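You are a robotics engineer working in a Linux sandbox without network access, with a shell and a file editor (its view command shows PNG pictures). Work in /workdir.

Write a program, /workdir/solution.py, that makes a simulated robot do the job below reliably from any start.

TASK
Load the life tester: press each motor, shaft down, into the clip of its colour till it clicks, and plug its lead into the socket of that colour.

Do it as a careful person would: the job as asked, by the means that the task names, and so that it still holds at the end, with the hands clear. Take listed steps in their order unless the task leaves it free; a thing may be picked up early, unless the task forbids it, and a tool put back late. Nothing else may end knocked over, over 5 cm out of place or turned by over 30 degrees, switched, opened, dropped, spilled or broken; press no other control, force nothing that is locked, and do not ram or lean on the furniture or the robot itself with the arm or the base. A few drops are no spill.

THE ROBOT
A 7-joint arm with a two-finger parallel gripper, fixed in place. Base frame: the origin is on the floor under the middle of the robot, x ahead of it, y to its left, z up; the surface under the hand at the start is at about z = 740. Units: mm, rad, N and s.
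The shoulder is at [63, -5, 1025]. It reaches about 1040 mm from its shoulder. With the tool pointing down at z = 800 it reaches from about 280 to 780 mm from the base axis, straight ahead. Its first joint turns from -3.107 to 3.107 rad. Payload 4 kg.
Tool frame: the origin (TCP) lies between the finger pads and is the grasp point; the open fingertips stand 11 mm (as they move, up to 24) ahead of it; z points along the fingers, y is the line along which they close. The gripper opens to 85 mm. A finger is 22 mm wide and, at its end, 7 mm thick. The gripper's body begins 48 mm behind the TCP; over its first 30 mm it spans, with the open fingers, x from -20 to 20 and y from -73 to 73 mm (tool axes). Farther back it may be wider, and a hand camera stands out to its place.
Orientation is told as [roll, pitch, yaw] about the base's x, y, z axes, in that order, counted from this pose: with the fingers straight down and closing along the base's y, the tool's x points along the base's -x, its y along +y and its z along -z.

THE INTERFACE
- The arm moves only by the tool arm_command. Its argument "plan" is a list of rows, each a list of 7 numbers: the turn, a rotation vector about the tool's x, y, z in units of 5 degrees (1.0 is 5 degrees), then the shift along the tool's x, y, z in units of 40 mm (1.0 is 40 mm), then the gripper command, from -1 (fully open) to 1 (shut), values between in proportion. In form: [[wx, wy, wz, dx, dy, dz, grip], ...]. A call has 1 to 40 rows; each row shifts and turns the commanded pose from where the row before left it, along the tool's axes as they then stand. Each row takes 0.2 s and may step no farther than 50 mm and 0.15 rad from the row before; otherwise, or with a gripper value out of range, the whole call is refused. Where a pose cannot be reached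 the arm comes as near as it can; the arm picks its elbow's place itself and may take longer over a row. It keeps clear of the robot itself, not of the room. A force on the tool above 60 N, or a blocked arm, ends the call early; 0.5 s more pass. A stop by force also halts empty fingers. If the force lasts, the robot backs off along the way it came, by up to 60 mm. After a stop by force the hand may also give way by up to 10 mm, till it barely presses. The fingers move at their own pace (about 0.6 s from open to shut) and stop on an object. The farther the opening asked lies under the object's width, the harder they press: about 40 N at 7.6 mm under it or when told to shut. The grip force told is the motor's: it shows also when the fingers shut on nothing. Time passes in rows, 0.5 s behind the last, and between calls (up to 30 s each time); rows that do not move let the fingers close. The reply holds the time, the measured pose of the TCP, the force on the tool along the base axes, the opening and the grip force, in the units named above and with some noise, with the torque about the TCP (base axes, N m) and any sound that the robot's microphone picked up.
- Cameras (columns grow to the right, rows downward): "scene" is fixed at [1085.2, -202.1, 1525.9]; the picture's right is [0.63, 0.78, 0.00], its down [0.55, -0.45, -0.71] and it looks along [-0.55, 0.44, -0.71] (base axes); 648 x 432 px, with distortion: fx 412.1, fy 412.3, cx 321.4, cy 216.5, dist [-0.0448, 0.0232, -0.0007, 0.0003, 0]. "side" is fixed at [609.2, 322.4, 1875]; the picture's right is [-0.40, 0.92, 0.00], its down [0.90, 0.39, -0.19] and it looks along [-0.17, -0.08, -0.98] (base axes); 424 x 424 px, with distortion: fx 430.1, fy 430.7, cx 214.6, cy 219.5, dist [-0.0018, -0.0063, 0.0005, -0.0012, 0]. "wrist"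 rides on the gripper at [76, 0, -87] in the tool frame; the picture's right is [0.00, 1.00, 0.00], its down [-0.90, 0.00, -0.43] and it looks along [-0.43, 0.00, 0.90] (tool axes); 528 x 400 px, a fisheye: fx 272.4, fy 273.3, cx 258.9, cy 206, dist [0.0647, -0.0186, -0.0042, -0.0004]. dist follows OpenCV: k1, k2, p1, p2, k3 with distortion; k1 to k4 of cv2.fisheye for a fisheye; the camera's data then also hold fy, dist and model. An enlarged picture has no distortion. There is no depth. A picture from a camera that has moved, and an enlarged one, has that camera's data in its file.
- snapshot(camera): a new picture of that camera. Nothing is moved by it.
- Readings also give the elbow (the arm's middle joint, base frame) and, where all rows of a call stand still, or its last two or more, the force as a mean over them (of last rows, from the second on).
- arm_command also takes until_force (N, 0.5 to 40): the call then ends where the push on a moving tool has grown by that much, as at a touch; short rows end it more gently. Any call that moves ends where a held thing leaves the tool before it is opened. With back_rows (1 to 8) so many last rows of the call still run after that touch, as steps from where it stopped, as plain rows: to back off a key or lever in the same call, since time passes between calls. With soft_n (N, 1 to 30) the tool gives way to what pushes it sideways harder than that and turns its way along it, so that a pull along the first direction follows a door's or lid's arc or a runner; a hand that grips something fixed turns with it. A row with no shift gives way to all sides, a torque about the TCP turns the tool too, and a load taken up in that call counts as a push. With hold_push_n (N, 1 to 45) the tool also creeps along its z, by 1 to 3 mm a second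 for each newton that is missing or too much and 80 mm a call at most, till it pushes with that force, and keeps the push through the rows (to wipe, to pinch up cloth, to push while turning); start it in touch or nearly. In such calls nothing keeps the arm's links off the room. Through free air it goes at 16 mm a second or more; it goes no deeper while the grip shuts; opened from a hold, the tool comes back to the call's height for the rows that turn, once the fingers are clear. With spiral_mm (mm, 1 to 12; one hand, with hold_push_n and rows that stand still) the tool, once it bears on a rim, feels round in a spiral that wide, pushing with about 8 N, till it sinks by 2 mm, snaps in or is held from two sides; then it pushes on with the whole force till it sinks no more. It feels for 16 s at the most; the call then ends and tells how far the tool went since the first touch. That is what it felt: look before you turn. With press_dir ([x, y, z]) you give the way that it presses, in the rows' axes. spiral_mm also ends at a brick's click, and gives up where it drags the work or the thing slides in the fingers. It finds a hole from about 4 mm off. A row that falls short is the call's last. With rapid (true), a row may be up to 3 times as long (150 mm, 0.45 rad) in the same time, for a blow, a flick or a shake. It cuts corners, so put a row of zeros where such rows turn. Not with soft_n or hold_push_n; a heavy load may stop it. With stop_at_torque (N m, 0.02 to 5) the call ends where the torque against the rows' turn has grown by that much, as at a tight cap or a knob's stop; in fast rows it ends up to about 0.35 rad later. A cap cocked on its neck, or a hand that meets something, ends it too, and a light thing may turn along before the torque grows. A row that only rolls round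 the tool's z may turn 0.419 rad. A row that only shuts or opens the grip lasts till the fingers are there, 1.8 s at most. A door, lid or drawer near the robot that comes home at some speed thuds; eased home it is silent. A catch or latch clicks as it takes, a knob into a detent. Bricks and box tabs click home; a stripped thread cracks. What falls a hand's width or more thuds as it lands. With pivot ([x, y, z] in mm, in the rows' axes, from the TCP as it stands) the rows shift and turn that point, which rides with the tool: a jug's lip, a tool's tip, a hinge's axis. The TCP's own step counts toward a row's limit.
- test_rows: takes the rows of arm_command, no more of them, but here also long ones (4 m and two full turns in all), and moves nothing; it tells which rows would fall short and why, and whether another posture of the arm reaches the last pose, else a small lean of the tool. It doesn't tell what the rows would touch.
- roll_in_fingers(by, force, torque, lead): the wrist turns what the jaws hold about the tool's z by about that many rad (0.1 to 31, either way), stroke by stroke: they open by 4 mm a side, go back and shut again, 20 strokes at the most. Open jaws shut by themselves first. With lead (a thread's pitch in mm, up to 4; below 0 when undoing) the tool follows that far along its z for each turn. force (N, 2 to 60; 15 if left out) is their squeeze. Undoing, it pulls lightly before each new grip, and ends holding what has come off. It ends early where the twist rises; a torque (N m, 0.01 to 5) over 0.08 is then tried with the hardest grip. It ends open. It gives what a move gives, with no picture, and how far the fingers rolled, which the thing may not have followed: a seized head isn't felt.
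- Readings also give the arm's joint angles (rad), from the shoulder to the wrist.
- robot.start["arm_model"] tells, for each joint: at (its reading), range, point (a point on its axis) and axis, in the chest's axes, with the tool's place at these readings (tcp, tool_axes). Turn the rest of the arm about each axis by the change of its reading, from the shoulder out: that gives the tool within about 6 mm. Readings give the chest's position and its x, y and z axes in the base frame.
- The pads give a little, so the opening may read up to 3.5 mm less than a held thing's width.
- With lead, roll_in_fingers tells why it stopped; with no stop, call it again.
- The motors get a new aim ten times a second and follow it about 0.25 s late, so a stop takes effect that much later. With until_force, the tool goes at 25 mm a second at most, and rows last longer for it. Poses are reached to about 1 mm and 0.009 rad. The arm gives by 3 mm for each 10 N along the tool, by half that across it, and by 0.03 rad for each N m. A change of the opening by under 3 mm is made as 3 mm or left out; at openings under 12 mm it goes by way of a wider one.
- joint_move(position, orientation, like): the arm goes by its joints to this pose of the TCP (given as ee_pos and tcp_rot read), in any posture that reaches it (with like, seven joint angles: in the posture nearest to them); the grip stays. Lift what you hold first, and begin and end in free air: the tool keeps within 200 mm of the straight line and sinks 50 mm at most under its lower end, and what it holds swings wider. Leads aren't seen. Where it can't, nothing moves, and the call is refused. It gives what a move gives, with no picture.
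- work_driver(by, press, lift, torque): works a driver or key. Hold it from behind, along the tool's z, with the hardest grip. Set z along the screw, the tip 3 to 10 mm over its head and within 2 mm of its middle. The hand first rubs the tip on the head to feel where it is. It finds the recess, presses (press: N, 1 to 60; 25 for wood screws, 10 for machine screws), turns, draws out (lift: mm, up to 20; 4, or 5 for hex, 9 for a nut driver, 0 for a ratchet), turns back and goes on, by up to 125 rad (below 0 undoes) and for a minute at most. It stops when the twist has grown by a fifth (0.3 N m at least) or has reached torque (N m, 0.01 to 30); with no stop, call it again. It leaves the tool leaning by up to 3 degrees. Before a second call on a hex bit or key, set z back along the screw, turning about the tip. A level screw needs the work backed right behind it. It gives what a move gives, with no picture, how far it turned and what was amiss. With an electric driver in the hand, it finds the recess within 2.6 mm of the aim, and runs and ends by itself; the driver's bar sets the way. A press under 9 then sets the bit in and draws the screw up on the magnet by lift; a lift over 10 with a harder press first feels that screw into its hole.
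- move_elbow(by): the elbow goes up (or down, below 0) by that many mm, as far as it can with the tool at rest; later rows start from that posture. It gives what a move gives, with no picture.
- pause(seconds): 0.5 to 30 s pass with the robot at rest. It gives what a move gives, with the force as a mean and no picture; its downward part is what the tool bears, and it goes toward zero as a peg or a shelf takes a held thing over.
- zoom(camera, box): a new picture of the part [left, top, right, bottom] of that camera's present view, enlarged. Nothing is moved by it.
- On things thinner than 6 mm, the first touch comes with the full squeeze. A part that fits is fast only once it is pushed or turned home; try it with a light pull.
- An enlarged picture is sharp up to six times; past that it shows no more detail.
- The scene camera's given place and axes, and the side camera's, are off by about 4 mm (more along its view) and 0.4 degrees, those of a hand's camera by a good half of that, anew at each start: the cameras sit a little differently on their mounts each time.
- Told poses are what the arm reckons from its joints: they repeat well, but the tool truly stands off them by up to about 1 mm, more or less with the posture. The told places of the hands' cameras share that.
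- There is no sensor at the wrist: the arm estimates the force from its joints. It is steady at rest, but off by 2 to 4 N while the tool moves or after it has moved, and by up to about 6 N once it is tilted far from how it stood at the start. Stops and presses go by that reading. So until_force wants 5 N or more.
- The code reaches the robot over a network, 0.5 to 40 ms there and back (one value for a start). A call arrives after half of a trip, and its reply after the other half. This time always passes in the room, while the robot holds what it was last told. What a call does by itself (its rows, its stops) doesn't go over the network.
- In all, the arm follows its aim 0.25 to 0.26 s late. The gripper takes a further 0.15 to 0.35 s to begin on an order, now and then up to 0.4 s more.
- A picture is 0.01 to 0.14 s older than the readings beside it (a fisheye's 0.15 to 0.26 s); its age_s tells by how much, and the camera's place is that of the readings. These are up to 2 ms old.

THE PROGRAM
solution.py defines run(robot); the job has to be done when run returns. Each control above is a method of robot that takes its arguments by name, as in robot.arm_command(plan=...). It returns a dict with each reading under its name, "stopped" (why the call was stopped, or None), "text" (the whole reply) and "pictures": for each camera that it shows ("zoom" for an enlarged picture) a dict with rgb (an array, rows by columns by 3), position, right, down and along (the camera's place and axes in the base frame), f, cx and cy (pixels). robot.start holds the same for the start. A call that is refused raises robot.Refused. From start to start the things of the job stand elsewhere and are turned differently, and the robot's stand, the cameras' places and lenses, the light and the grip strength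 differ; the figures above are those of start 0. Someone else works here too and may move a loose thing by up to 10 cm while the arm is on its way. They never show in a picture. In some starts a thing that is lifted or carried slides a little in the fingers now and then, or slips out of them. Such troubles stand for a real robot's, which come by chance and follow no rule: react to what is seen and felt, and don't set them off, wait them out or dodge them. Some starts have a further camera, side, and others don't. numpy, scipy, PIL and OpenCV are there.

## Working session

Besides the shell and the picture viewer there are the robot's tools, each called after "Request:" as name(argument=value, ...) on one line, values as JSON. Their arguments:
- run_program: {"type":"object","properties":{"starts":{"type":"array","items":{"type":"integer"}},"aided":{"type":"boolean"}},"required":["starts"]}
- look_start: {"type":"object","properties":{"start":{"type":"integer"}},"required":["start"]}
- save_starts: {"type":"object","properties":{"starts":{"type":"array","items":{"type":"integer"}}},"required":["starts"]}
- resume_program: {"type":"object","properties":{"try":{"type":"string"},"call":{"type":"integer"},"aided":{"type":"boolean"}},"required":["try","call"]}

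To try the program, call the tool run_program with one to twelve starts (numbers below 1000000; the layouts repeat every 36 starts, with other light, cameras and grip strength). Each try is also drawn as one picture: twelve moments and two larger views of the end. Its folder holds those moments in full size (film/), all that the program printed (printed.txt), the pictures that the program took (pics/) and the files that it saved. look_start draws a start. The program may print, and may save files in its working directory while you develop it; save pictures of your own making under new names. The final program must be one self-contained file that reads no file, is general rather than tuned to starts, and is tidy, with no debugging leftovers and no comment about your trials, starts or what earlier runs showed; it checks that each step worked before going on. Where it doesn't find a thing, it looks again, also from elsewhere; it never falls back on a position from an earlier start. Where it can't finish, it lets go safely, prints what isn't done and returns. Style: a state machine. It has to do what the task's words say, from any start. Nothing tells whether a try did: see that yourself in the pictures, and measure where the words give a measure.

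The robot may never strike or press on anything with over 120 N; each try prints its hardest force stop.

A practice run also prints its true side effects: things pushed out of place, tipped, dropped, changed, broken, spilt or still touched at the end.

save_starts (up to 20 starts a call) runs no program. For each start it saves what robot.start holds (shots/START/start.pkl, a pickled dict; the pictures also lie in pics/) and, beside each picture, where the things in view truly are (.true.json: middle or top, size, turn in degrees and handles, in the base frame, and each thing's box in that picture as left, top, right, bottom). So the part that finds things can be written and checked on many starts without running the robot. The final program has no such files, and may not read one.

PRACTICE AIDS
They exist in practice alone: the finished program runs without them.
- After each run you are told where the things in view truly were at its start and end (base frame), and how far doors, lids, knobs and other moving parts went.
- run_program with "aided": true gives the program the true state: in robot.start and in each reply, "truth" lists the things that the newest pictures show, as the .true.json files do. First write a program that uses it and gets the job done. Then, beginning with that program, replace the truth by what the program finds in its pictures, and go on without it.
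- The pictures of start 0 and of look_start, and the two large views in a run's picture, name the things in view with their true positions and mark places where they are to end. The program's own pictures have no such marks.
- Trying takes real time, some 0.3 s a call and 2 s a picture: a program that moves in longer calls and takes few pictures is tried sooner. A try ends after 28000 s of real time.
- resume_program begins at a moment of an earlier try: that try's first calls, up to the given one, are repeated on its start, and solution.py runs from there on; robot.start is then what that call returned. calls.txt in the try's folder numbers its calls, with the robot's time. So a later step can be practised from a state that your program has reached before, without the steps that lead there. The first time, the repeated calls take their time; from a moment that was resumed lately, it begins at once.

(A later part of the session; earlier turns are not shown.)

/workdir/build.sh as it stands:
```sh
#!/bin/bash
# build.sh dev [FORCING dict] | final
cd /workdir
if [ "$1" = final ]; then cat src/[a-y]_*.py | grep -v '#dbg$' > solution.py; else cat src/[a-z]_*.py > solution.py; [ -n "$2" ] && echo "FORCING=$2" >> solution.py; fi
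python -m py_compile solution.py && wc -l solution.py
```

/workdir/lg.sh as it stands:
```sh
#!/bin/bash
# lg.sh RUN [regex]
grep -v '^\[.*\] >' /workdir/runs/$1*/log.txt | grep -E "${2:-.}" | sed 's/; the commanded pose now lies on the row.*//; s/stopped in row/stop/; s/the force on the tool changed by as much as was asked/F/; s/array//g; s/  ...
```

```bash
cd /workdir && cat src/f_plan.py
```

```text
# ---------------------------------------------------------------- the bench

class Tester:
    """The tester's pose, and where along it the clip and the socket of each colour are."""

    def __init__(self, pose, clips, sockets):
        self.pose, self.clips, self.sockets = pose, clips, sockets

    def clip(self, colour):
        return self.pose.nudged([0, self.clips[colour], 0, 0, 0, 0])

    def socket(self, colour):
        return self.pose.nudged([FACE, self.sockets[colour], SOCKET_HEIGHT - RIM_HEIGHT, 0, 0, 0])

    def seated(self, colour):
        return self.clip(colour) * stood(CAP_HOME)

    def in_lane(self, colour, points):
        """Which points lie on the strip before a clip where its lead is to be laid."""
        x, y, _ = np.moveaxis(self.clip(colour).local(points), -1, 0)
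        return (-225 < x) & (x < FACE) & (np.abs(y) < 55)

    def distance(self, points):
        """How far from its case these points lie, seen from above; below 0 over it."""
        (x, y, _), local = CASE, self.pose.local(points)
        return np.maximum(np.abs(local[..., 0] - np.mean(x)) - np.ptp(x) / 2, np.abs(local[..., 1]) - y[1])

    def on_bench(self, point):
        return (np.abs(self.pose.local(point)[:2]) < (370, 620)).all() and self.distance(point) > 5

    @property
    def parts(self):
        return [self.pose(block(*CASE))] + [self.clip(colour)(CLIP) for colour in COLOURS]


class Relief:
    """How high things stand over the bench round the tester, as the pictures last showed it."""

    CELL, SIZE, CORNER = 2.0, (380, 640), (-400, -640, -RIM_HEIGHT)
    FOOT, PLUG, RACK, MOTOR, BIN = 6, 13, 21, 26, 85

    def __init__(self, tester):
        self.tester, self.frame = tester, tester.pose.nudged([*self.CORNER, 0, 0, 0])
        self.cells = self.frame(self.CELL * grid(*map(range, self.SIZE))).reshape(*self.SIZE, 3)
        self.heights, self.leads = np.zeros(self.SIZE), np.zeros(self.SIZE, np.float32)
        self.layers = []

    def pixels(self, points):
        return self.frame.local(points)[..., 1::-1] / self.CELL

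    def read(self, image, points):
        return View.sample(image, self.pixels(points))

    def footprint(self, corners):
        mask = np.zeros(self.SIZE, np.uint8)
        return cv2.fillConvexPoly(mask, cv2.convexHull((16 * self.pixels(corners)).astype(np.int32)), 1, shift=4) > 0

    def note(self, view):
        def wide(mask, size):
            return cv2.morphologyEx(np.uint8(mask), cv2.MORPH_OPEN, view.disc(size))

        corners = self.pixels(view.at_height(grid((0, view.size[0]), (0, view.size[1]))[:, :2], BENCH))
        low, high = (np.clip(end, 0, self.SIZE[::-1]).astype(int) for end in (corners.min(0), corners.max(0)))
        if (high <= low).any():
            return
        window = np.s_[low[1]:high[1], low[0]:high[0]]
        cells = self.cells[window]
        hidden = cv2.dilate(view.mask_of(self.tester.parts) | view.hand_mask, view.disc(5))
        white, bright = view.paint("white") > 0.5, np.max([view.paint(colour) for colour in HUES], 0) > 0.5
        kinds = {self.FOOT: wide(view.paint("black") > 0.6, 5), self.PLUG: wide(white, 6), self.RACK: wide(white, 20),
                 self.MOTOR: wide(bright, 4.5), self.BIN: wide(bright, 28)}
        heights = [height * view.sample(mask & (hidden == 0), view.project(cells + UP * min(height - 2, 20)))
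                   for height, mask in kinds.items()]
        seen = view.shows(cells) & (view.sample(hidden, view.project(cells)) == 0)
        self.heights[window][seen] = np.max(heights, 0)[seen]
        self.leads[window][seen] = view.sample(view.paint("lead"), view.project(cells + UP * 3))[seen] > 0.4

    def prepare(self, own, motors, seated):
        """Works out the distances to all that stands about, but for the thing with the corners `own`."""
        heights = self.heights.copy()
        for corners in motors:
            heights[self.footprint(corners)] = self.MOTOR
        heights[self.footprint(own)] = 0
        for corners in self.tester.parts + seated:
            mask = self.footprint(corners)
            heights[mask] = np.maximum(heights[mask], round(corners[:, 2].max() - BENCH))
        self.layers = []
        for height in np.unique(heights)[1:]:
            outside, inside = (cv2.distanceTransform(np.uint8(mask), cv2.DIST_L2, 3)
                               for mask in (heights < height, heights >= height))
            self.layers.append((height, (outside - inside - np.sign(outside - inside) / 2) * self.CELL))

    def clearance(self, stations, opening):
        """How much room the hand has at each station; room below it counts double."""
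        stations = np.array(stations)
        points = hand_points(opening) @ axes_at(stations).transpose(0, 2, 1) + stations[:, None, :3]
        pixels, z = self.pixels(points), points[..., 2] - BENCH
        gaps = [np.maximum(View.sample(distances, pixels), 2 * (z - height)).min(1) for height, distances in self.layers]
        return np.min(gaps + [2 * z.min(1) + 2], 0)

    def room(self, points):
        """The distance from each of a table of points to the nearest thing."""
        return self.read(self.layers[0][1], points)

    def lead_side(self, motor):
        """To which side a lying motor's lead bends from the cap: from -1 (right) to 1 (left)."""
        left, right = (self.read(self.leads, motor(grid(np.arange(-24, 27, 2), side * np.arange(9, 28, 2)))[None]).sum()
                       for side in (1, -1))
        return np.clip((left - right) / 20, -1, 1)

    def leads_under(self, stations, opening, width):
        """About how many mm of lead lie under the fingertips as they close at each station."""
        sweep = grid(np.arange(-11, 11.1, 2), np.r_[-opening / 2 - 6:-width / 2:2, opening / 2 + 6:width / 2:-2], [fingertip(width) - 2])
        stations = np.array(stations)
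        return 1.3 * self.read(self.leads, sweep @ axes_at(stations).transpose(0, 2, 1) + stations[:, None, :3]).sum(1)


# ---------------------------------------------------------------- planning

# A grip names where the pads' ends reach to along a thing, how far they go past its axis, and the tool's angles to it.
Grip = namedtuple("Grip", "width opening along bite skew roll tilt")
Plan = namedtuple("Plan", "cost grip path posture")
ROOM = 2.0
# All grips that will do for moving a thing, with their costs.
MOTOR_GRIPS = [(2.5 * abs(skew) + 3 * abs(roll) + abs(tilt) + 0.05 * abs(along - 25) + 0.03 * (38 - opening),
                Grip(2 * MOTOR_RADIUS, opening + 14 * abs(skew), along, 6, skew + side, roll, tilt))
               for skew, side, roll, tilt, along, opening
               in product((0, -0.5, 0.5), (0, np.pi), (0, -0.25, 0.25), (0, -0.4, 0.4, -0.75, 0.75), (19, 25, 33), (38, 32))]
PLUG_GRIPS = [(abs(tilt) + 2 * abs(skew) + 0.05 * abs(along) + 0.05 * (27 - opening),
               Grip(PLUG_WIDTH, opening, along, 3, skew + side, 0, tilt))
              for side, skew, tilt, along, opening
              in product((0, np.pi), (0, -0.4, 0.4), (0, -0.4, 0.4, -0.75, 0.75), (0, -10, 12), (27, 21))]


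def grasp_at(thing, grip):
    """The station for this grip on a lying thing, or None where the bench is in the way."""
    frame = Rot.from_euler("ZY", [thing.heading, -np.arcsin(thing.R[2, 0])]).as_matrix()
    R, untilted = (frame @ axes_at([0, 0, 0, grip.skew, grip.roll, tilt]) for tilt in (grip.tilt, 0))
    ahead, down = untilted[:, 0] * np.sign(np.cos(grip.skew)), untilted[:, 2]
    tip = np.array([(x, 0, fingertip(grip.width) + z) for x, z in PAD_TIP]) @ R.T
    place = thing([grip.along, 0, 0]) - ahead * (tip @ ahead).max() + down * (grip.bite - (tip @ down).max())
    lowest = min((hand_points(width) @ R[2]).min() for width in (grip.width, grip.opening)) + place[2]
    back = max(BENCH + 2.8 - lowest, 0) / -down[2]
    return station_of(Pose(place - back * down, R), thing.heading + grip.skew) if grip.bite - back > 1.5 else None


def on_cap(clip, height, grip, heading):
    """The station for a grip on the cap of a motor that stands so high."""
    return station_with(clip.p + UP * (height - grip.along), (heading, 0, grip.tilt), [0, 0, fingertip(grip.width)])


def approach(grasp):
    return [at_height(grasp, TRAVEL_HEIGHT + 40 * abs(np.sin(grasp[5]))), grasp]


def windings(start, heading):
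    """The ways to turn from one heading to another, by at most about two thirds of a turn."""
    short = wrap(heading - start)
    return [start + by for by in (short, short - np.sign(short) * 2 * np.pi) if abs(by) < 4.4]


def pads_reach(held, width):
    """How far along a held thing the pads reach."""
    points = held.local(pads_shape(width).edges[0])
    return points[np.abs(points[:, 2]) < 24, 0].max(initial=-np.inf)


def shaft_down(held, heading):
    """The tool's angles that stand a held motor on its shaft."""
    return heading, 0, np.arctan2(-held.R[0, 0], held.R[2, 0])


def nose_level(held, heading):
    """The tool's angles that hold a plug level, with the camera behind it."""
    return heading, 0, np.arctan2(-held.R[2, 0], -held.R[0, 0])


class Planner:
    """Chooses grips and paths that keep clear of things and within the arm's reach."""

    def __init__(self, joints, tester, relief):
        self.joints, self.tester, self.relief = joints, tester, relief

    def grasps(self, thing, grips, failed):
        """Of these grips, those that have room: each with its cost and station, the cheapest first."""
        options = [(cost, grip, grasp_at(thing, grip)) for cost, grip in grips]
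        options = [option for option in options if option[2] is not None]
        rated = []
        for opening in {grip.opening for _, grip, _ in options}:
            costs, some, stations = zip(*(option for option in options if option[1].opening == opening))
            rooms = self.relief.clearance(stations, opening)
            leads = self.relief.leads_under(stations, opening, some[0].width)
            rated += [(cost + 0.3 * max(7 - room, 0) + 0.03 * lead + 2 * failed[grip[2:]], grip, station)
                      for cost, grip, station, room, lead in zip(costs, some, stations, rooms, leads) if room > ROOM]
        return sorted(rated, key=lambda option: option[0])

    def best(self, options):
        """The cheapest of these (cost, grip, path) that the arm can follow."""
        options = sorted(options, key=lambda option: option[0])[:120]
        for k in range(0, len(options), 40):
            spare, postures = self.joints.rate([path for _, _, path in options[k:k + 40]])
            plans = [Plan(cost + 6 * max(0.35 - left, 0), grip, path, posture)
                     for (cost, grip, path), left, posture in zip(options[k:], spare, postures) if left > SPARE]
            if plans:
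                return min(plans, key=lambda plan: plan.cost)
        return None

    def carry_height(self, place):
        """A height at which the hanging plug clears what may lie on the way from or to a place."""
        return BENCH + (350 if self.tester.pose.local(place)[0] > -120 else 290)

    def pick_up(self, grasps):
        """The best way to take a motor by one of these grasps and to lift it till its plug hangs free."""
        options = []
        for (cost, grip, grasp), lean in product(grasps, (1, 0)):
            inward = -0.2 * ramp(np.linalg.norm(grasp[:2]), 600, 950) * grasp[:3] * [1, 1, 0]
            free = at_height(shifted(grasp, inward), BENCH + 270) * [1, 1, 1, 1, lean, lean]
            path = [*approach(grasp), shifted(grasp, UP * 70), free, at_height(free, self.carry_height(grasp[:3]) + 10)]
            options.append((cost + 0.3 * (1 - lean), grip, path))
        return self.best(options)

    def to_clip(self, colour, grip, held, side):
        """Lays the plug flat before the tester, then swings the motor upright over its clip, best leaning to that side."""
        clip, options = self.tester.clip(colour), []
        for lean in (-1.3, -1.05, -0.8, 0.8, 1.05, 1.3):
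            laying, standing = (clip.heading, 0, 0), shaft_down(held, clip.heading + lean - np.sign(lean) * np.pi)
            stops = [(-200, self.carry_height(clip.p) - clip.p[2], laying), (-200, 155, laying), (-100, 75, laying),
                     (-30, 75, standing), (0, 52, standing), (0, CAP_LOOSE, standing)]
            path = [station_with(clip([x, 0.0006 * x * self.tester.clips[colour], z]), angles, held.p) for x, z, angles in stops]
            options.append((1.5 * abs(abs(lean) - 1.05) + max(-np.sign(lean) * side, 0), grip, path))
        rooms = self.relief.clearance([path[-1] for _, _, path in options], grip.opening)
        return self.best([option for option, room in zip(options, rooms) if room > ROOM + 1])

    def by_the_cap(self, motor, tilt, failed):
        grips = [(2 * abs(tilt - 0.72) + 0.03 * (38 - opening), Grip(2 * MOTOR_RADIUS, opening, 16, 8.8, 0, 0, tilt))
                 for opening in (38, 32)]
        return self.pick_up(self.grasps(motor, grips, failed))

    def stand_motor(self, colour, motor, failed, done_side):
        """The two legs that bring a motor to its clip, where a bend of its lead has to face the front."""
        side = 0.8 * done_side - 3 * self.relief.lead_side(motor)
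        dbg('lead side', round(float(self.relief.lead_side(motor)), 2), done_side)  #dbg
        takes = filter(None, (self.by_the_cap(motor, tilt, failed) for tilt in (0.55, 0.72, 0.88)))
        legs = [(take, self.to_clip(colour, take.grip, pose_at(take.path[1]).inverse() * motor, side)) for take in takes]
        return min((pair for pair in legs if pair[1]), key=lambda pair: pair[0].cost + pair[1].cost, default=None)

    def turn_motor(self, colour, stroke):
        """Takes a standing motor from above, with its lead between the fingers, and turns it by a stroke."""
        clip, options = self.tester.clip(colour), []
        for tilt, side in product((0, 0.15, 0.3), (0, np.pi)):
            grip = Grip(2 * MOTOR_RADIUS, 36, 12, 0, side, 0, tilt * np.cos(side))
            start, end = (on_cap(clip, CAP_LOOSE, grip, clip.heading + side + by) for by in (-stroke / 2, stroke / 2))
            options.append((4 * tilt + 0.2 * side, grip, [*approach(start), end]))
        return self.best(options)

    def free_places(self, near, waiting):
        """Level poses on the bench that leave room for a motor and its lead, with their costs."""
        places = self.tester.pose(grid(np.arange(-190, 70, 30), np.arange(-440, 441, 40), [MOTOR_RADIUS - RIM_HEIGHT]))
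        poses = [upright(p, heading_of(p) + side) for p in places for side in (-2.0, -1.5, 1.5, 2.0)
                 if 400 < np.linalg.norm(p[:2]) < 640]
        around, behind = (np.array([pose(strip) for pose in poses])
                          for strip in (grid((-30, 0, 30), (-20, 0, 20)), grid(np.arange(-190, -40, 20), (-10, 10))))
        rooms = np.minimum(self.relief.room(around).min(1), self.tester.distance(around).min(1) - 25)
        leads = cv2.blur(self.relief.leads, (13, 13))
        costs = (0.1 * np.maximum(35 - rooms, 0) + 0.06 * np.maximum(15 - self.relief.room(behind).min(1), 0)
                 + 3 * self.relief.read(leads, around).sum(1) + self.relief.read(leads, behind).sum(1)
                 + 0.002 * np.linalg.norm(around[:, 4] - near, axis=1)
                 + 0.05 * np.maximum(-270 - self.tester.pose.local(behind)[..., 0].min(1), 0)
                 + 1.5 * np.any([self.tester.in_lane(other, around) for other in waiting] + [around[..., 2] < 0], (0, 2)))
        good = (k for k in np.argsort(costs)[:20] if self.by_the_cap(poses[k], 0.72, Counter()))
        return [(costs[k], poses[k]) for k in list(islice(good, 6)) or np.argsort(costs)[:6]]

    def shift(self, thing, grips, failed, waiting, facing, stops):
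        """The two legs that take a thing in any way and lay its motor down in the open, with the lead drawn out.

        The thing is to face so far from the motor's heading, and comes down by these stops: along that heading, and in height.
        """
        grasps = self.grasps(thing, grips, failed)
        take = self.pick_up([next(o for o in grasps if o[1][4:] == angles) for angles in {grip[4:] for _, grip, _ in grasps}])
        if not take:
            return None
        held, options = pose_at(take.path[1]).local(thing.p), []
        for (cost, place), lean in product(self.free_places(thing.p, waiting), (1, 0)):
            angles = np.array([place.heading + facing + take.grip.skew, *take.path[1][4:]])
            path = [station_with(place([x, 0, z - MOTOR_RADIUS]), angles * [1, share, share], held)
                    for (x, z), share in zip([(stops[0][0], self.carry_height(place.p) - BENCH), *stops], (lean, lean, 1, 1))]
            options.append((cost + 0.3 * (1 - lean), take.grip, path))
        put = self.best(options)
        return put and (take, put)

    def shift_motor(self, motor, failed, waiting):
        return self.shift(motor, MOTOR_GRIPS, failed, waiting, 0, [(-130, 200), (0, 24), (0, MOTOR_RADIUS)])

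    def hoist_motor(self, plug, failed):
        return self.shift(plug, PLUG_GRIPS, failed, [], np.pi, [(-20, 240), (-190, 30), (-190, 8)])

    def insert_plug(self, colour, plug, failed, loop_side):
        """Takes a plug from above and turns it toward its socket, best with its lead looping to that side."""
        socket, options = self.tester.socket(colour), []
        grips = [(2 * abs(tilt) + 0.05 * (27 - opening), Grip(PLUG_WIDTH, opening, -5, 3.2, np.pi, 0, tilt))
                 for tilt in (0, -0.2, -0.4) for opening in (27, 21)]
        for cost, grip, grasp in self.grasps(plug, grips, failed):
            held = pose_at(grasp).inverse() * plug
            for heading in windings(grasp[3], socket.heading + np.pi):
                ends = [station_with(socket([x, 0, z]), nose_level(held, heading), held.p)
                        for x, z in ((-55, 8), (-18, 0), (0, 0))]
                price = 0.3 * abs(heading - grasp[3]) + 0.7 * ((heading - grasp[3]) * loop_side < 0)
                options.append((cost + price, grip, [*approach(grasp), shifted(grasp, UP * 30), *ends]))
        return self.best(options)

    def push_plug(self, colour):
        """Comes down astride a plug that sticks half in its socket, and goes behind it."""
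        options = []
        for tilt in (0, -0.2, -0.4):
            grips = [Grip(PLUG_WIDTH, 25, along, 9, np.pi, 0, tilt) for along in (-10, -31)]
            astride, behind = (grasp_at(self.tester.socket(colour), grip) for grip in grips)
            options.append((abs(tilt), grips[0], [*approach(astride), behind]))
        return self.best(options)

    def tip_plug(self, plug, heading, first_side):
        """An arc in which a corner of the shut fingers presses a plug from its edge over to one side."""
        middle = plug([-10, 0, 0]) * [1, 1, 0] + UP * BENCH
        for side in (first_side, -first_side):
            way = side * level(plug.heading + np.pi / 2)
            arc = [station_with(middle + way * (11.3 + 16 * np.sin(angle)) + UP * (16 * np.cos(angle) - 4),
                                (heading, 0, 0), [0, 0, fingertip(0)]) for angle in np.linspace(-0.35, 0.9, 9)]
            if self.relief.clearance(arc, 0).min() > ROOM:
                return arc
        return None

    def shift_plug(self, colour, plug, failed):
        """Takes a plug in any way and lays it down in the open before its socket."""
        options, places = [], self.tester.socket(colour)(grid((-110, -85), (0, -25, 25)))
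        place = places[self.relief.room(places[None]).clip(0, 35).argmax()]
        for cost, grip, grasp in self.grasps(plug, PLUG_GRIPS, failed)[:30]:
            held = pose_at(grasp).local(plug([-10, 0, 0]))
            for heading in windings(grasp[3], self.tester.pose.heading + np.pi + grip.skew):
                end = station_with([*place[:2], BENCH + 9], (heading, *grasp[4:]), held)
                high = max(grasp[2] + 25, BENCH + 60)
                path = [*approach(grasp), at_height(grasp, high), at_height(end, high), end]
                options.append((cost + 0.3 * abs(heading - grasp[3]), grip, path))
        return self.best(options)
```

```bash
cd /workdir && ./build.sh dev "{'hoist':('green',),'unload':('blue',),'back':('yellow','orange')}"
```

```text
1796 solution.py
```

Request:
run_program(starts=[0,10,2,3], aided=true)

```text
start 0: the program ran to its end; ended at 1933 s after 993 calls; force stops 0; side effects: none; picture: runs/024_start0/film.png
truly, at the start (base frame, mm): motor lead middle [442.0, 634.0, 749.0]; red test motor middle [443.0, 686.0, 752.0], turned -8.0 degrees; red-banded plug middle [451.0, 565.0, 746.0], turned -43.0 degrees; motor lead middle [726.0, 103.0, 751.0]; yellow test motor middle [683.0, 53.0, 752.0], turned -59.0 degrees; yellow-banded plug middle [796.0, 176.0, 746.0], turned -73.0 degrees; motor lead middle [386.0, 353.0, 745.0]; green test motor middle [394.0, 330.0, 752.0], turned 67.0 degrees; green-banded plug middle [402.0, 451.0, 746.0], turned -23.0 degrees; motor lead middle [801.0, 3.0, 745.0]; blue test motor middle [770.0, -36.0, 752.0], turned 35.0 degrees; blue-banded plug middle [882.0, 89.0, 746.0], turned -46.0 degrees; motor lead middle [272.0, 536.0, 744.0]; orange test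 motor middle [238.0, 496.0, 752.0], turned 71.0 degrees; orange-banded plug middle [351.0, 619.0, 746.0], turned -51.0 degrees; motor lead middle [773.0, 28.0, 743.0]
truly, at the end (base frame, mm): motor lead middle [437.0, 406.0, 789.0]; red test motor middle [492.0, 428.0, 810.0], turned 20.0 degrees; red-banded plug middle [380.0, 320.0, 747.0], turned -169.0 degrees; motor lead middle [515.0, 352.0, 798.0]; yellow test motor middle [535.0, 384.0, 810.0], turned 120.0 degrees; yellow-banded plug middle [497.0, 353.0, 758.0], turned -45.0 degrees; motor lead middle [519.0, 325.0, 787.0]; green test motor middle [579.0, 340.0, 810.0], turned 9.0 degrees; green-banded plug middle [546.0, 307.0, 767.0], turned 134.0 degrees; motor lead middle [614.0, 245.0, 796.0]; blue test motor middle [623.0, 296.0, 810.0], turned -140.0 degrees; blue-banded plug middle [590.0, 263.0, 767.0], turned 135.0 degrees; motor lead middle [638.0, 209.0, 793.0]; orange test motor middle [667.0, 252.0, 810.0], turned 49.0 degrees; orange-banded plug middle [634.0, 219.0, 767.0], turned 135.0 degrees; motor lead middle [711.0, 166.0, 795.0]
Not done: the yellow lead is not plugged in.
Not done: the red lead is not plugged in.
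calls 994 setbacks ['blue dropped 36.5', 'yellow plug on edge 0.0', 'yellow no click 24.7', 'yellow plug not found 24.7', 'red missed 27.0', 'red plug on edge 0.0', 'red moved again 27.0', 'yellow plug not found 27.0', 'yellow plug not found 27.0', 'yellow plug not found 27.0', 'red plug on edge 0.0', 'red plug on edge 0.0']

start 10: the program ran to its end; ended at 2177 s after 969 calls; force stops 0; side effects: none; picture: runs/024_start10/film.png
truly, at the start (base frame, mm): motor lead middle [438.0, 462.0, 745.0]; red test motor middle [492.0, 417.0, 752.0], turned -172.0 degrees; red-banded plug middle [406.0, 568.0, 746.0], turned -45.0 degrees; motor lead middle [757.0, 111.0, 743.0]; yellow test motor middle [706.0, 79.0, 752.0], turned 162.0 degrees; yellow-banded plug middle [833.0, 208.0, 746.0], turned -38.0 degrees; motor lead middle [393.0, 476.0, 743.0]; green test motor middle [343.0, 441.0, 752.0], turned 142.0 degrees; green-banded plug middle [474.0, 568.0, 746.0], turned -22.0 degrees; motor lead middle [833.0, 42.0, 745.0]; blue test motor middle [805.0, -1.0, 752.0], turned 29.0 degrees; blue-banded plug middle [917.0, 126.0, 746.0], turned -62.0 degrees; motor lead middle [344.0, 390.0, 751.0]; orange test motor middle [379.0, 266.0, 752.0], turned 15.0 degrees; orange-banded plug middle [309.0, 499.0, 746.0], turned -44.0 degrees; motor lead middle [762.0, 122.0, 747.0]
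truly, at the end (base frame, mm): motor lead middle [464.0, 450.0, 800.0]; red test motor middle [527.0, 463.0, 810.0], turned 69.0 degrees; red-banded plug middle [494.0, 430.0, 767.0], turned 135.0 degrees; motor lead middle [527.0, 395.0, 794.0]; yellow test motor middle [571.0, 419.0, 810.0], turned 55.0 degrees; yellow-banded plug middle [538.0, 386.0, 767.0], turned 135.0 degrees; motor lead middle [590.0, 317.0, 798.0]; green test motor middle [615.0, 375.0, 810.0], turned 173.0 degrees; green-banded plug middle [577.0, 338.0, 765.0], turned 136.0 degrees; motor lead middle [605.0, 333.0, 810.0]; blue test motor middle [658.0, 331.0, 810.0], turned 98.0 degrees; blue-banded plug middle [624.0, 298.0, 768.0], turned 131.0 degrees; motor lead middle [683.0, 237.0, 791.0]; orange test motor middle [702.0, 288.0, 810.0], turned 53.0 degrees; orange-banded plug middle [669.0, 255.0, 767.0], turned -45.0 degrees; motor lead middle [699.0, 213.0, 791.0]
Not done: the black lead is not plugged in.
Not done: the green lead is not plugged in.
calls 970 setbacks ['black plug on edge 0.0', 'black plug on edge 0.0', 'black plug on edge 0.0', 'orange dropped 26.8', 'orange no click 24.9', 'blue dropped 36.3', 'green dropped 38.1', 'green moved again 38.5', 'green no click 24.9', 'red dropped 38.1', 'red missed 27.5', 'black plug on edge 0.0']

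start 2: the program ran to its end; ended at 1663 s after 855 calls; force stops 0; side effects: none; picture: runs/024_start2/film.png
truly, at the start (base frame, mm): motor lead middle [198.0, 672.0, 744.0]; red test motor middle [164.0, 623.0, 752.0], turned -27.0 degrees; red-banded plug middle [287.0, 755.0, 746.0], turned -65.0 degrees; motor lead middle [567.0, 323.0, 752.0]; yellow test motor middle [504.0, 390.0, 752.0], turned -162.0 degrees; yellow-banded plug middle [678.0, 299.0, 746.0], turned -76.0 degrees; motor lead middle [362.0, 412.0, 745.0]; green test motor middle [392.0, 290.0, 752.0], turned -11.0 degrees; green-banded plug middle [341.0, 516.0, 746.0], turned -51.0 degrees; motor lead middle [569.0, 233.0, 748.0]; blue test motor middle [488.0, 248.0, 752.0], turned -176.0 degrees; blue-banded plug middle [673.0, 199.0, 746.0], turned -49.0 degrees; motor lead middle [223.0, 791.0, 745.0]; orange test motor middle [212.0, 752.0, 752.0], turned -119.0 degrees; orange-banded plug middle [228.0, 871.0, 746.0], turned -21.0 degrees; motor lead middle [601.0, 263.0, 745.0]
truly, at the end (base frame, mm): motor lead middle [335.0, 599.0, 790.0]; red test motor middle [385.0, 605.0, 810.0], turned 14.0 degrees; red-banded plug middle [352.0, 572.0, 767.0], turned 135.0 degrees; motor lead middle [387.0, 532.0, 788.0]; yellow test motor middle [429.0, 561.0, 810.0], turned 79.0 degrees; yellow-banded plug middle [396.0, 528.0, 767.0], turned -45.0 degrees; motor lead middle [461.0, 469.0, 787.0]; green test motor middle [473.0, 517.0, 810.0], turned -4.0 degrees; green-banded plug middle [440.0, 484.0, 767.0], turned -45.0 degrees; motor lead middle [485.0, 438.0, 791.0]; blue test motor middle [517.0, 473.0, 810.0], turned -33.0 degrees; blue-banded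 plug middle [478.0, 414.0, 747.0], turned 102.0 degrees; motor lead middle [544.0, 393.0, 806.0]; orange test motor middle [561.0, 429.0, 810.0], turned 18.0 degrees; orange-banded plug middle [528.0, 396.0, 767.0], turned -45.0 degrees; motor lead middle [548.0, 370.0, 802.0]
Not done: the blue lead is not plugged in.
calls 856 setbacks ['red missed 32.0', 'green missed 27.2', 'blue dropped 36.4', 'blue plug not found 26.9', 'blue plug not found 26.9', 'blue plug not found 26.9', 'blue plug not found 26.9', 'blue plug not found 26.9', 'blue plug not found 26.9', 'blue plug not found 26.9', 'blue plug not found 26.9']

start 3: the program ran to its end; ended at 2058 s after 916 calls; force stops 0; side effects: none; picture: runs/024_start3/film.png
truly, at the start (base frame, mm): motor lead middle [713.0, 283.0, 747.0]; red test motor middle [740.0, 360.0, 752.0], turned 52.0 degrees; red-banded plug middle [733.0, 228.0, 746.0], turned -79.0 degrees; motor lead middle [516.0, -355.0, 743.0]; yellow test motor middle [456.0, -346.0, 752.0], turned 140.0 degrees; yellow-banded plug middle [637.0, -341.0, 746.0], turned -90.0 degrees; motor lead middle [515.0, 180.0, 746.0]; green test motor middle [456.0, 166.0, 752.0], turned -85.0 degrees; green-banded plug middle [637.0, 171.0, 746.0], turned -116.0 degrees; motor lead middle [506.0, -452.0, 745.0]; blue test motor middle [455.0, -461.0, 753.0], turned 99.0 degrees; blue-banded plug middle [607.0, -419.0, 746.0], turned -71.0 degrees; motor lead middle [585.0, 138.0, 750.0]; orange test motor middle [531.0, 75.0, 752.0], turned 99.0 degrees; orange-banded plug middle [681.0, 190.0, 746.0], turned -104.0 degrees; motor lead middle [552.0, -435.0, 749.0]
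truly, at the end (base frame, mm): motor lead middle [554.0, 32.0, 791.0]; red test motor middle [600.0, 55.0, 810.0], turned -32.0 degrees; red-banded plug middle [553.0, 55.0, 766.0], turned 90.0 degrees; motor lead middle [554.0, 7.0, 798.0]; yellow test motor middle [600.0, -7.0, 810.0], turned 11.0 degrees; yellow-banded plug middle [553.0, -7.0, 767.0], turned 90.0 degrees; motor lead middle [543.0, -39.0, 812.0]; green test motor middle [600.0, -69.0, 810.0], turned -13.0 degrees; green-banded plug middle [553.0, -69.0, 767.0], turned 90.0 degrees; motor lead middle [552.0, -166.0, 797.0]; blue test motor middle [600.0, -131.0, 810.0], turned 168.0 degrees; blue-banded plug middle [553.0, -131.0, 767.0], turned -90.0 degrees; motor lead middle [547.0, -208.0, 783.0]; orange test motor middle [600.0, -193.0, 810.0], turned -9.0 degrees; orange-banded plug middle [438.0, -193.0, 747.0], turned 160.0 degrees; motor lead middle [552.0, -225.0, 797.0]
Not done: the orange lead is not plugged in.
calls 917 setbacks ['orange missed 27.6', 'orange plug on edge 0.0', 'orange moved again 26.7', 'blue dropped 36.4', 'blue missed 27.2', 'green moved again 38.4', 'green plug on edge 0.0', 'green plug on edge 0.0', 'red missed 27.2', 'orange plug on edge 0.0', 'orange plug on edge 0.0', 'orange plug on edge 0.0']
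```

```bash
cd /workdir && ./lg.sh 024_start0 'SETBACK|FORCED|plug |hover|insert|truth|lead side|touch|heard|reach' 120 | head -220
```

```text
[27] lead side -0.95 -1.0
[30] hover [-0.3 -1.5 0.5] 753.0 pitch -0.0 roll -0.0 0.66
[41] reach 16.8
[62] ! heard: snap
[69] truth [] True
[73] plug black (([-139.4, -26.5, -62.6]), -0.11, -1.54) 0.88
[76] hover [-0.3 0.2 -0.5] 748.1 pitch 0.0 roll 1.57 0.7
[84] plug black (([-140.9, -20.9, -62.5]), 0.02, -1.56) 0.87
[87] hover [-0.6 -0.1 -0.4] 748.0 pitch 0.0 roll 1.57 0.7
[95] plug black (([-142. , -13. , -64.4]), -0.4, -0.01) 0.88
[98] hover [-0.4 0. 0.5] 746.6 pitch 0.0 roll -0.0 0.76
[105] reach -4.2
[105] insert socket [0.4 -1.6 -0.1] 1.0
[109] ! heard: snap | stop 14: F
[111] truth [] Counter({'click': 1})
[115] lead side 0.35 -1.0
[118] hover [-1.3 -1.9 -0.5] 752.3 pitch 0.0 roll 0.0 0.76
[129] reach 15.8
[150] ! heard: snap
[157] truth [([667.0, 252.0, 810.0], 49.0)] True
[161] plug orange (([-184. , -14.9, -64.4]), -0.3, 0.02) 0.93
[164] hover [-0.5 0.4 0.7] 746.7 pitch 0.0 roll -0.0 0.8
[171] reach -4.7
[171] insert socket [0.7 -1.7 -0.2] 0.93
[175] FORCED back
[185] touch [-36. -0.1 13.9]
[186] ! heard: snap | stop 14: F
[189] truth [([634.0, 219.0, 767.0], 135.0)] Counter({'click': 1})
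[193] lead side 1.0 -1.0
[196] hover [0.2 -0.2 1.1] 753.6 pitch -0.04 roll -0.0 0.58
[213] lead side 0.09 -1.0
[216] hover [-0.3 -0.7 0.2] 752.3 pitch -0.12 roll -0.0 0.75
[227] reach 14.6
[239] FORCED unload
[245] SETBACK blue dropped 36.5
[249] lead side -0.41 -1.0
[252] hover [-0.6 -0.7 0.6] 753.0 pitch 0.01 roll 0.0 0.67
[263] reach 15.8
[284] ! heard: snap
[291] truth [([623.0, 296.0, 810.0], -140.0)] True
[295] plug blue (([-159.6, 3.9, -64. ]), -0.35, 0.03) 0.91
[298] hover [0.6 -0.2 0.1] 746.6 pitch 0.0 roll 0.0 0.79
[305] reach -5.0
[305] insert socket [0.6 -1.5 -0.3] 0.99
[309] ! heard: snap | stop 14: F
[311] truth [([590.0, 263.0, 767.0], 135.0)] Counter({'click': 1})
[315] lead side 1.0 -1.0
[315] FORCED hoist
[318] plug green None 0
[321] plug green None 0
[324] plug green None 0
[327] plug green (([-42.1, 205.1, -64.2]), -2.74, 0.04) 0.73
[330] plug green (([-42.1, 205. , -64.3]), -2.75, -0.01) 0.92
[333] hover [1.6 -1. 0.8] 747.0 pitch -0.0 roll -0.0 0.8
[354] lead side 0.0 -1.0
[357] hover [-2. -0.8 0.9] 753.2 pitch 0.01 roll -0.0 0.7
[368] reach 16.0
[389] ! heard: snap | stop 15: F
[392] truth [([579.0, 340.0, 810.0], 9.0)] True
[396] plug green (([-152. , 4.4, -63.7]), 0.37, 0.02) 0.91
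[399] hover [-0.3 0.6 -0.1] 746.7 pitch 0.0 roll 0.0 0.77
[406] reach -4.4
[406] insert socket [-2. -0.5 -0.4] 0.98
[410] ! heard: snap
[416] truth [([546.0, 307.0, 767.0], 135.0)] Counter({'click': 1})
[420] lead side 0.9 -1.0
[423] hover [-1.7 0.4 0.9] 753.5 pitch -0.02 roll -0.0 0.64
[438] lead side 0.65 -1.0
[441] hover [-1.1 -2. -2.6] 749.8 pitch 0.02 roll -0.0 0.72
[452] reach 13.9
[473] ! heard: snap
[480] truth [([535.0, 384.0, 810.0], 120.0)] True
[484] plug yellow (([-126.4, -17.9, -62.9]), 0.39, -1.56) 0.94
[487] hover [-0.2 0.3 -0.5] 748.0 pitch 0.06 roll -1.57 0.76
[495] plug yellow (([-131.5, -13.2, -63. ]), 0.36, 1.56) 0.94
[498] hover [-0.6 0.7 -0.9] 748.3 pitch 0.09 roll -1.57 0.76
[506] plug yellow (([-133.7, -14.1, -61.3]), 0.15, 0.81) 0.95
[509] hover [0.2 2.4 -1.9] 749.5 pitch 0.04 roll -1.05 0.77
[513] SETBACK yellow plug on edge 0.0
[517] plug yellow (([-135.6, -13.1, -64.4]), 0.14, -0.07) 0.93
[520] hover [0.6 0.1 0.8] 746.8 pitch 0.18 roll -0.08 0.74
[532] plug yellow (([-141.1, 1.2, -64.6]), -0.09, -0.02) 0.85
[535] hover [0.3 0.6 0.9] 746.7 pitch 0.22 roll -0.03 0.8
[542] reach -5.1
[542] insert socket [1.3 -1.6 -0.2] 0.93
[545] FORCED back
[555] touch [-37.3 -0.2 14.8]
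[577] truth [([497.0, 353.0, 758.0], -45.0)] Counter({'click': 0})
[577] SETBACK yellow no click 24.7
[581] plug yellow (([-46.9, 6.6, -62. ]), -2.84, 1.26) 0.35
[584] plug yellow None 0
[587] plug yellow (([-42.5, -6.1, -63.8]), -3.08, 0.0) 0.45
[590] plug yellow None 0
[593] plug yellow None 0
[596] plug yellow None 0
[599] plug yellow None 0
[602] plug yellow None 0
[605] plug yellow None 0
[605] SETBACK yellow plug not found 24.7
[608] lead side 1.0 1.0
[611] hover [0. 1.4 2.3] 754.7 pitch -0.07 roll 0.0 0.61
[629] lead side 0.65 1.0
[632] hover [-2. -2.5 -1.9] 750.4 pitch 0.01 roll 0.0 0.75
[643] reach 15.9
[664] ! heard: snap
[671] truth [([492.0, 428.0, 810.0], 20.0)] True
[675] plug red (([-138.9, -1.8, -61. ]), -1.34, -1.03) 0.96
[678] hover [-0.1 0.7 0.8] 749.7 pitch -0.0 roll -1.05 0.86
[686] plug red (([-151.7, -3.5, -60.6]), -1.14, -0.86) 0.96
[689] hover [0.5 0.3 0.4] 749.8 pitch -0.01 roll -0.9 0.87
[697] plug red (([-154.3, -4.7, -61.2]), -1.12, -0.65) 0.95
[700] hover [0.1 0.8 -0.2] 750.0 pitch -0.0 roll -0.75 0.88
[704] SETBACK red missed 27.0
[708] plug red (([-147.4, -3.2, -61.1]), -1.18, -0.89) 0.96
[711] hover [0. 0.1 0. ] 749.5 pitch -0.0 roll -0.94 0.85
[723] plug red (([-157.3, 5.8, -60.6]), -0.33, 1.53) 0.9
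[726] hover [1.3 1.8 0.7] 751.9 pitch -0.19 roll 1.56 0.73
[730] SETBACK red plug on edge 0.0
[734] plug red (([-156.1, 11.2, -61.7]), -0.49, -0.88) 0.92
[737] hover [-1.5 -0.4 -1.2] 749.3 pitch -0.01 roll -0.79 0.87
[746] SETBACK red moved again 27.0
[750] plug yellow (([-46. , 5.5, -62. ]), -2.84, 1.27) 0.39
[753] plug yellow None 0
[756] plug yellow None 0
[759] plug yellow None 0
[762] plug yellow None 0
[765] plug yellow None 0
[768] plug yellow None 0
[771] plug yellow None 0
[771] SETBACK yellow plug not found 27.0
[774] plug yellow (([-44.2, 4.1, -64.1]), -2.87, -0.11) 0.4
[777] plug yellow None 0
[780] plug yellow (([-43.1, -2. , -61.4]), 3.02, 1.48) 0.38
[783] plug yellow None 0
[786] plug yellow (([-41.8, -1.4, -60.2]), -3.0, -0.79) 0.4
[789] plug yellow None 0
[792] plug yellow None 0
[795] plug yellow None 0
[798] plug yellow None 0
[801] plug yellow None 0
[801] SETBACK yellow plug not found 27.0
[804] plug yellow (([-45.2, 6.5, -64.6]), -2.86, -0.06) 0.38
[807] plug yellow None 0
[810] plug yellow (([-47.8, -1.5, -62.2]), 2.87, -0.77) 0.37
[813] plug yellow None 0
[816] plug yellow None 0
[819] plug yellow None 0
[822] plug yellow None 0
[825] plug yellow None 0
[828] plug yellow None 0
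[828] SETBACK yellow plug not found 27.0
[831] plug red (([-159.8, 3.6, -62.6]), -0.21, 1.54) 0.9
[834] hover [0.3 0.9 0.2] 748.8 pitch -0.05 roll 1.56 0.74
[838] SETBACK red plug on edge 0.0
[842] plug red (([-158. , 12.8, -62.2]), -0.24, 1.51) 0.92
[845] hover [0.7 -0.2 0.6] 748.2 pitch -0.01 roll 1.57 0.73
[849] SETBACK red plug on edge 0.0
[853] plug red (([-158.4, 23. , -62.9]), -0.29, 1.57) 0.91
[856] hover [-0.9 0.8 -0.9] 748.4 pitch -0.0 roll -1.57 0.75
[860] SETBACK red plug on edge 0.0
[864] plug yellow (([-46.1, 5.4, -62. ]), -2.84, 1.27) 0.39
[867] plug yellow None 0
[870] plug yellow None 0
[873] plug yellow None 0
[876] plug yellow None 0
[879] plug yellow None 0
[882] plug yellow None 0
[885] plug yellow None 0
[885] SETBACK yellow plug not found 27.0
[888] plug yellow (([-43.2, 4.6, -64.3]), -2.86, -0.1) 0.4
[891] plug yellow None 0
[894] plug yellow (([-48.6, -2.8, -62.9]), 2.79, -0.6) 0.59
[897] plug yellow None 0
[900] plug yellow (([-43.5, 12. , -61.7]), -2.82, 1.55) 0.46
[903] plug yellow None 0
[906] plug yellow None 0
[909] plug yellow None 0
[912] plug yellow None 0
[915] plug yellow None 0
[915] SETBACK yellow plug not found 27.0
[918] plug yellow (([-45.9, 6.2, -61.9]), -2.86, 1.08) 0.37
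[921] plug yellow None 0
[924] plug yellow (([-43.6, -4.7, -60.6]), -3.1, -0.83) 0.46
[927] plug yellow None 0
[930] plug yellow None 0
[933] plug yellow None 0
[936] plug yellow None 0
[939] plug yellow None 0
[942] plug yellow None 0
[942] SETBACK yellow plug not found 27.0
[945] plug red (([-159.7, 16.6, -62.7]), -0.32, -1.57) 0.91
[948] hover [-0.5 -0.6 0.3] 747.2 pitch 0.0 roll 1.54 0.66
[956] SETBACK red moved again 27.0
[960] plug red (([-160. , 0. , -62.8]), -0.02, -1.55) 0.9
[963] hover [1.1 0.4 0.3] 748.1 pitch -0.0 roll 1.56 0.74
[967] SETBACK red plug on edge 0.0
[971] plug red (([-161.3, -3.9, -63. ]), -0.12, 1.55) 0.88
[974] hover [-0.8 0.8 -1.1] 748.4 pitch -0.0 roll 1.57 0.74
[978] SETBACK red plug on edge 0.0
```

View /workdir/runs/024_start0/film.png

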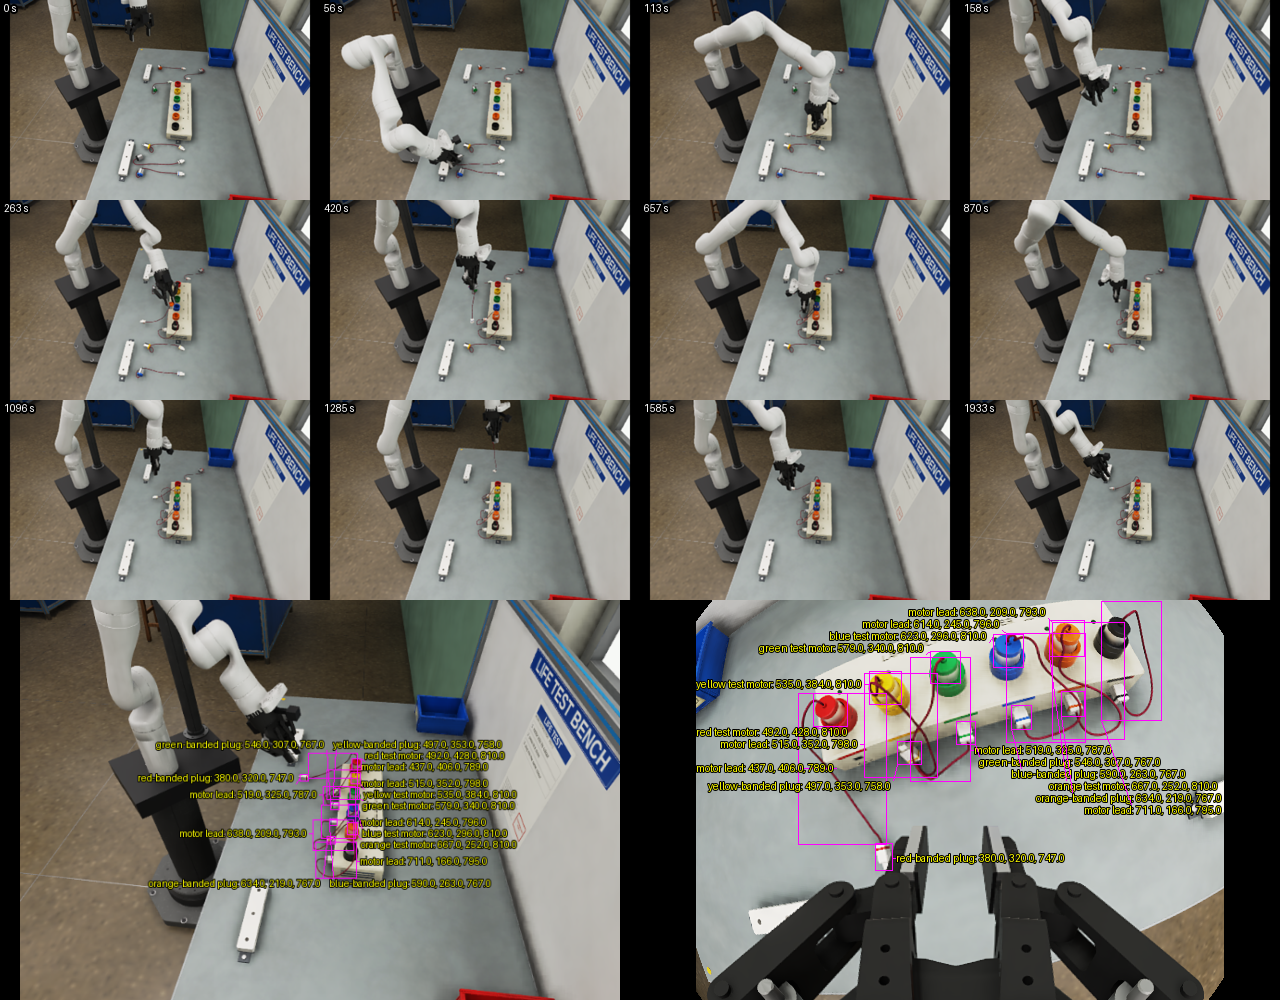

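```bash
cd /workdir && ./lg.sh 024_start10 'SETBACK|FORCED|plug [a-z]* \(|hover.*roll -?[01]\.[1-9]|truth|lead side|touch|heard|reach' 100 | grep -v "^\[[0-9]*\] ! heard: snap" | head -150
```

```text
[27] lead side 0.82 -1.0
[45] lead side 0.0 -1.0
[59] reach 12.8
[87] truth [] True
[91] plug black (([-151.6, 1.4, -61.6]), -0.22, 1.55) 0.83
[94] hover [-0.3 -0.8 -0.6] 748.1 pitch -0.0 roll 1.57 0.71
[102] plug black (([-159. , 6.9, -62.5]), 0.11, 1.57) 0.91
[105] hover [-0.8 0.7 -0.7] 748.7 pitch -0.0 roll 1.57 0.69
[113] plug black (([-161.2, -0.3, -61.5]), 0.09, -1.54) 0.92
[116] hover [-0.6 -0.9 -0.6] 748.1 pitch -0.0 roll 1.57 0.69
[120] SETBACK black plug on edge 0.0
[124] plug black (([-160.5, -8. , -62.8]), 0.14, 1.54) 0.84
[127] hover [-0.2 0.4 -0.3] 748.1 pitch -0.0 roll 1.57 0.7
[139] plug black (([-160.3, 0.2, -62.8]), 0.05, 1.55) 0.82
[142] hover [-0.6 0.5 -0. ] 748.2 pitch -0.0 roll 1.57 0.68
[146] SETBACK black plug on edge 0.0
[150] plug black (([-161.4, 9.2, -62.2]), 0.19, 1.51) 0.85
[153] hover [0.2 0.2 -1.1] 748.4 pitch -0.0 roll 1.57 0.67
[157] SETBACK black plug on edge 0.0
[161] lead side 0.0 -1.0
[175] reach 15.5
[203] truth [([702.0, 288.0, 810.0], 53.0)] True
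[207] plug orange (([-167.1, 2.8, -64.3]), -0.99, 0.01) 0.88
[217] reach 4.6
[221] SETBACK orange dropped 26.8
[225] plug orange (([-166.9, 4.4, -61.6]), -1.14, 1.34) 0.88
[235] reach -5.4
[238] FORCED back
[251] truth [([659.0, 253.0, 746.0], -50.0)] Counter({'click': 0})
[251] SETBACK orange no click 24.9
[255] plug orange (([-47.4, 5.6, -59. ]), 3.06, 1.34) 0.62
[258] plug orange (([-47.8, 5.6, -62.1]), 3.06, 1.3) 0.67
[268] reach -5.7
[279] truth [([669.0, 255.0, 767.0], -45.0)] Counter({'click': 1})
[283] lead side 1.0 -1.0
[301] lead side 0.47 -1.0
[315] reach 15.1
[328] FORCED unload
[334] SETBACK blue dropped 36.3
[338] lead side -1.0 -1.0
[356] lead side 0.73 -1.0
[370] reach 16.1
[399] truth [([658.0, 331.0, 810.0], 98.0)] True
[403] plug blue (([-157.9, -15.3, -64.2]), 0.47, 0.01) 0.92
[413] reach -4.2
[424] truth [([626.0, 298.0, 767.0], 135.0)] Counter({'click': 1})
[428] lead side -0.36 -1.0
[428] FORCED hoist
[449] plug green (([43.4, 237.5, -64.5]), -2.74, -0.0) 0.92
[473] lead side -0.63 -1.0
[483] SETBACK green dropped 38.1
[487] lead side -0.67 -1.0
[504] SETBACK green moved again 38.5
[508] lead side -0.36 -1.0
[522] reach 14.6
[550] truth [([615.0, 375.0, 810.0], 173.0)] True
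[554] plug green (([-166.3, -16.6, -62. ]), -0.39, -1.54) 0.87
[557] hover [-0.1 -0.4 -0.4] 748.1 pitch -0.0 roll 1.57 0.72
[565] plug green (([-181.6, -21.1, -64.4]), -0.39, 0.08) 0.91
[575] reach -4.0
[586] reach -0.3
[603] truth [([570.0, 343.0, 752.0], 136.0)] Counter({'click': 0})
[603] SETBACK green no click 24.9
[607] lead side -1.0 1.0
[621] reach 14.7
[650] truth [([571.0, 419.0, 810.0], 55.0)] True
[654] plug yellow (([-162.7, -3.9, -62.6]), 0.3, -1.54) 0.86
[657] hover [-0.5 0.7 -1. ] 748.6 pitch -0.0 roll -1.57 0.76
[665] plug yellow (([-165.1, -12.5, -64.3]), 0.36, -0.0) 0.9
[675] reach -4.6
[678] FORCED back
[688] touch [-35.3 0.5 14.8]
[692] truth [([538.0, 386.0, 767.0], 135.0)] Counter({'click': 1})
[696] lead side 0.35 1.0
[706] SETBACK red dropped 38.1
[710] lead side 0.5 1.0
[724] reach 15.6
[752] truth [([527.0, 463.0, 810.0], 69.0)] True
[756] plug red (([-166.9, -17.3, -62.8]), -1.45, -0.61) 0.85
[759] hover [1.6 1.3 -0.8] 748.1 pitch 0.51 roll -0.6 0.8
[763] SETBACK red missed 27.5
[767] plug red (([-153.1, -31. , -61.7]), 1.7, -1.33) 0.93
[782] plug red (([-169.2, -6.7, -64.4]), 0.82, -0.01) 0.9
[792] reach -4.2
[803] truth [([494.0, 430.0, 767.0], 135.0)] Counter({'click': 1})
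[807] plug black (([-162.9, 15.2, -62.9]), 0.07, 1.56) 0.86
[810] hover [0.1 0.5 -0.6] 748.1 pitch -0.0 roll 1.57 0.68
[814] SETBACK black plug on edge 0.0
[818] plug black (([-163.3, 6.3, -62.8]), 0.06, 1.55) 0.84
[821] hover [-1.4 0.3 0.7] 748.0 pitch 0.01 roll 1.57 0.66
[829] SETBACK black moved again 26.8
[833] plug black (([-159.5, 0.5, -62.8]), 0.06, 1.55) 0.83
[836] hover [0.6 0.8 -1.1] 748.5 pitch -0.0 roll 1.57 0.68
[840] SETBACK black plug on edge 0.0
[844] plug green (([-47.7, 9.2, -60.5]), -3.12, 0.03) 0.82
[847] plug green (([-50.9, 8.9, -64.9]), -3.12, 0.02) 0.52
[857] reach -1.5
[864] truth [([577.0, 338.0, 765.0], 136.0)] Counter({'click': 0})
[864] SETBACK green no click 27.3
[868] plug green (([-41.9, -0.6, -57.4]), -3.13, -1.17) 0.76
[871] plug green (([-48.3, -0.8, -61.8]), -3.13, -1.17) 0.76
[874] hover [12.7 5.2 -2.9] 753.7 pitch -0.22 roll 0.98 0.35
[875] SETBACK green missed 27.3
[879] plug green (([-40.8, 0.3, -57.8]), -3.13, 1.18) 0.7
[882] plug green (([-47.8, 0.3, -61.8]), -3.13, -1.17) 0.7
[886] SETBACK green missed 27.3
[890] plug black (([-160. , -8.1, -62.8]), 0.16, 1.55) 0.87
[893] hover [-0.1 0.6 -1.1] 748.3 pitch -0.0 roll 1.57 0.69
[897] SETBACK black plug on edge 0.0
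[901] plug black (([-162.1, -0.5, -62.7]), 0.26, 1.55) 0.87
[904] hover [-0.5 0.6 -0.1] 748.4 pitch -0.0 roll 1.57 0.68
[908] SETBACK black plug on edge 0.0
[912] plug black (([-162.1, 6.6, -62.1]), 0.22, 1.52) 0.87
[915] hover [-0.5 -0.6 -0.2] 747.7 pitch 0.01 roll 1.57 0.72
[923] SETBACK black moved again 26.8
[927] plug green (([-42. , 0.4, -57.2]), -3.13, -1.18) 0.81
[930] plug green (([-48.2, -0. , -61.8]), -3.13, -1.18) 0.72
[933] hover [13.2 1.1 -0.9] 749.1 pitch -0.25 roll -0.17 0.45
[934] SETBACK green missed 26.8
[938] plug green (([-41.8, -0.7, -57.7]), -3.13, -1.18) 0.76
[941] plug green (([-48.2, -0.8, -61.8]), -3.13, -1.17) 0.73
[945] SETBACK green missed 26.8
[949] plug green (([-41. , 0.7, -57.9]), -3.13, -1.16) 0.7
[952] plug green (([-47.6, 0.3, -61.7]), -3.13, -1.19) 0.67
[955] hover [13. 1.8 -1. ] 749.9 pitch -0.26 roll -0.16 0.45
[956] SETBACK green missed 26.8
```

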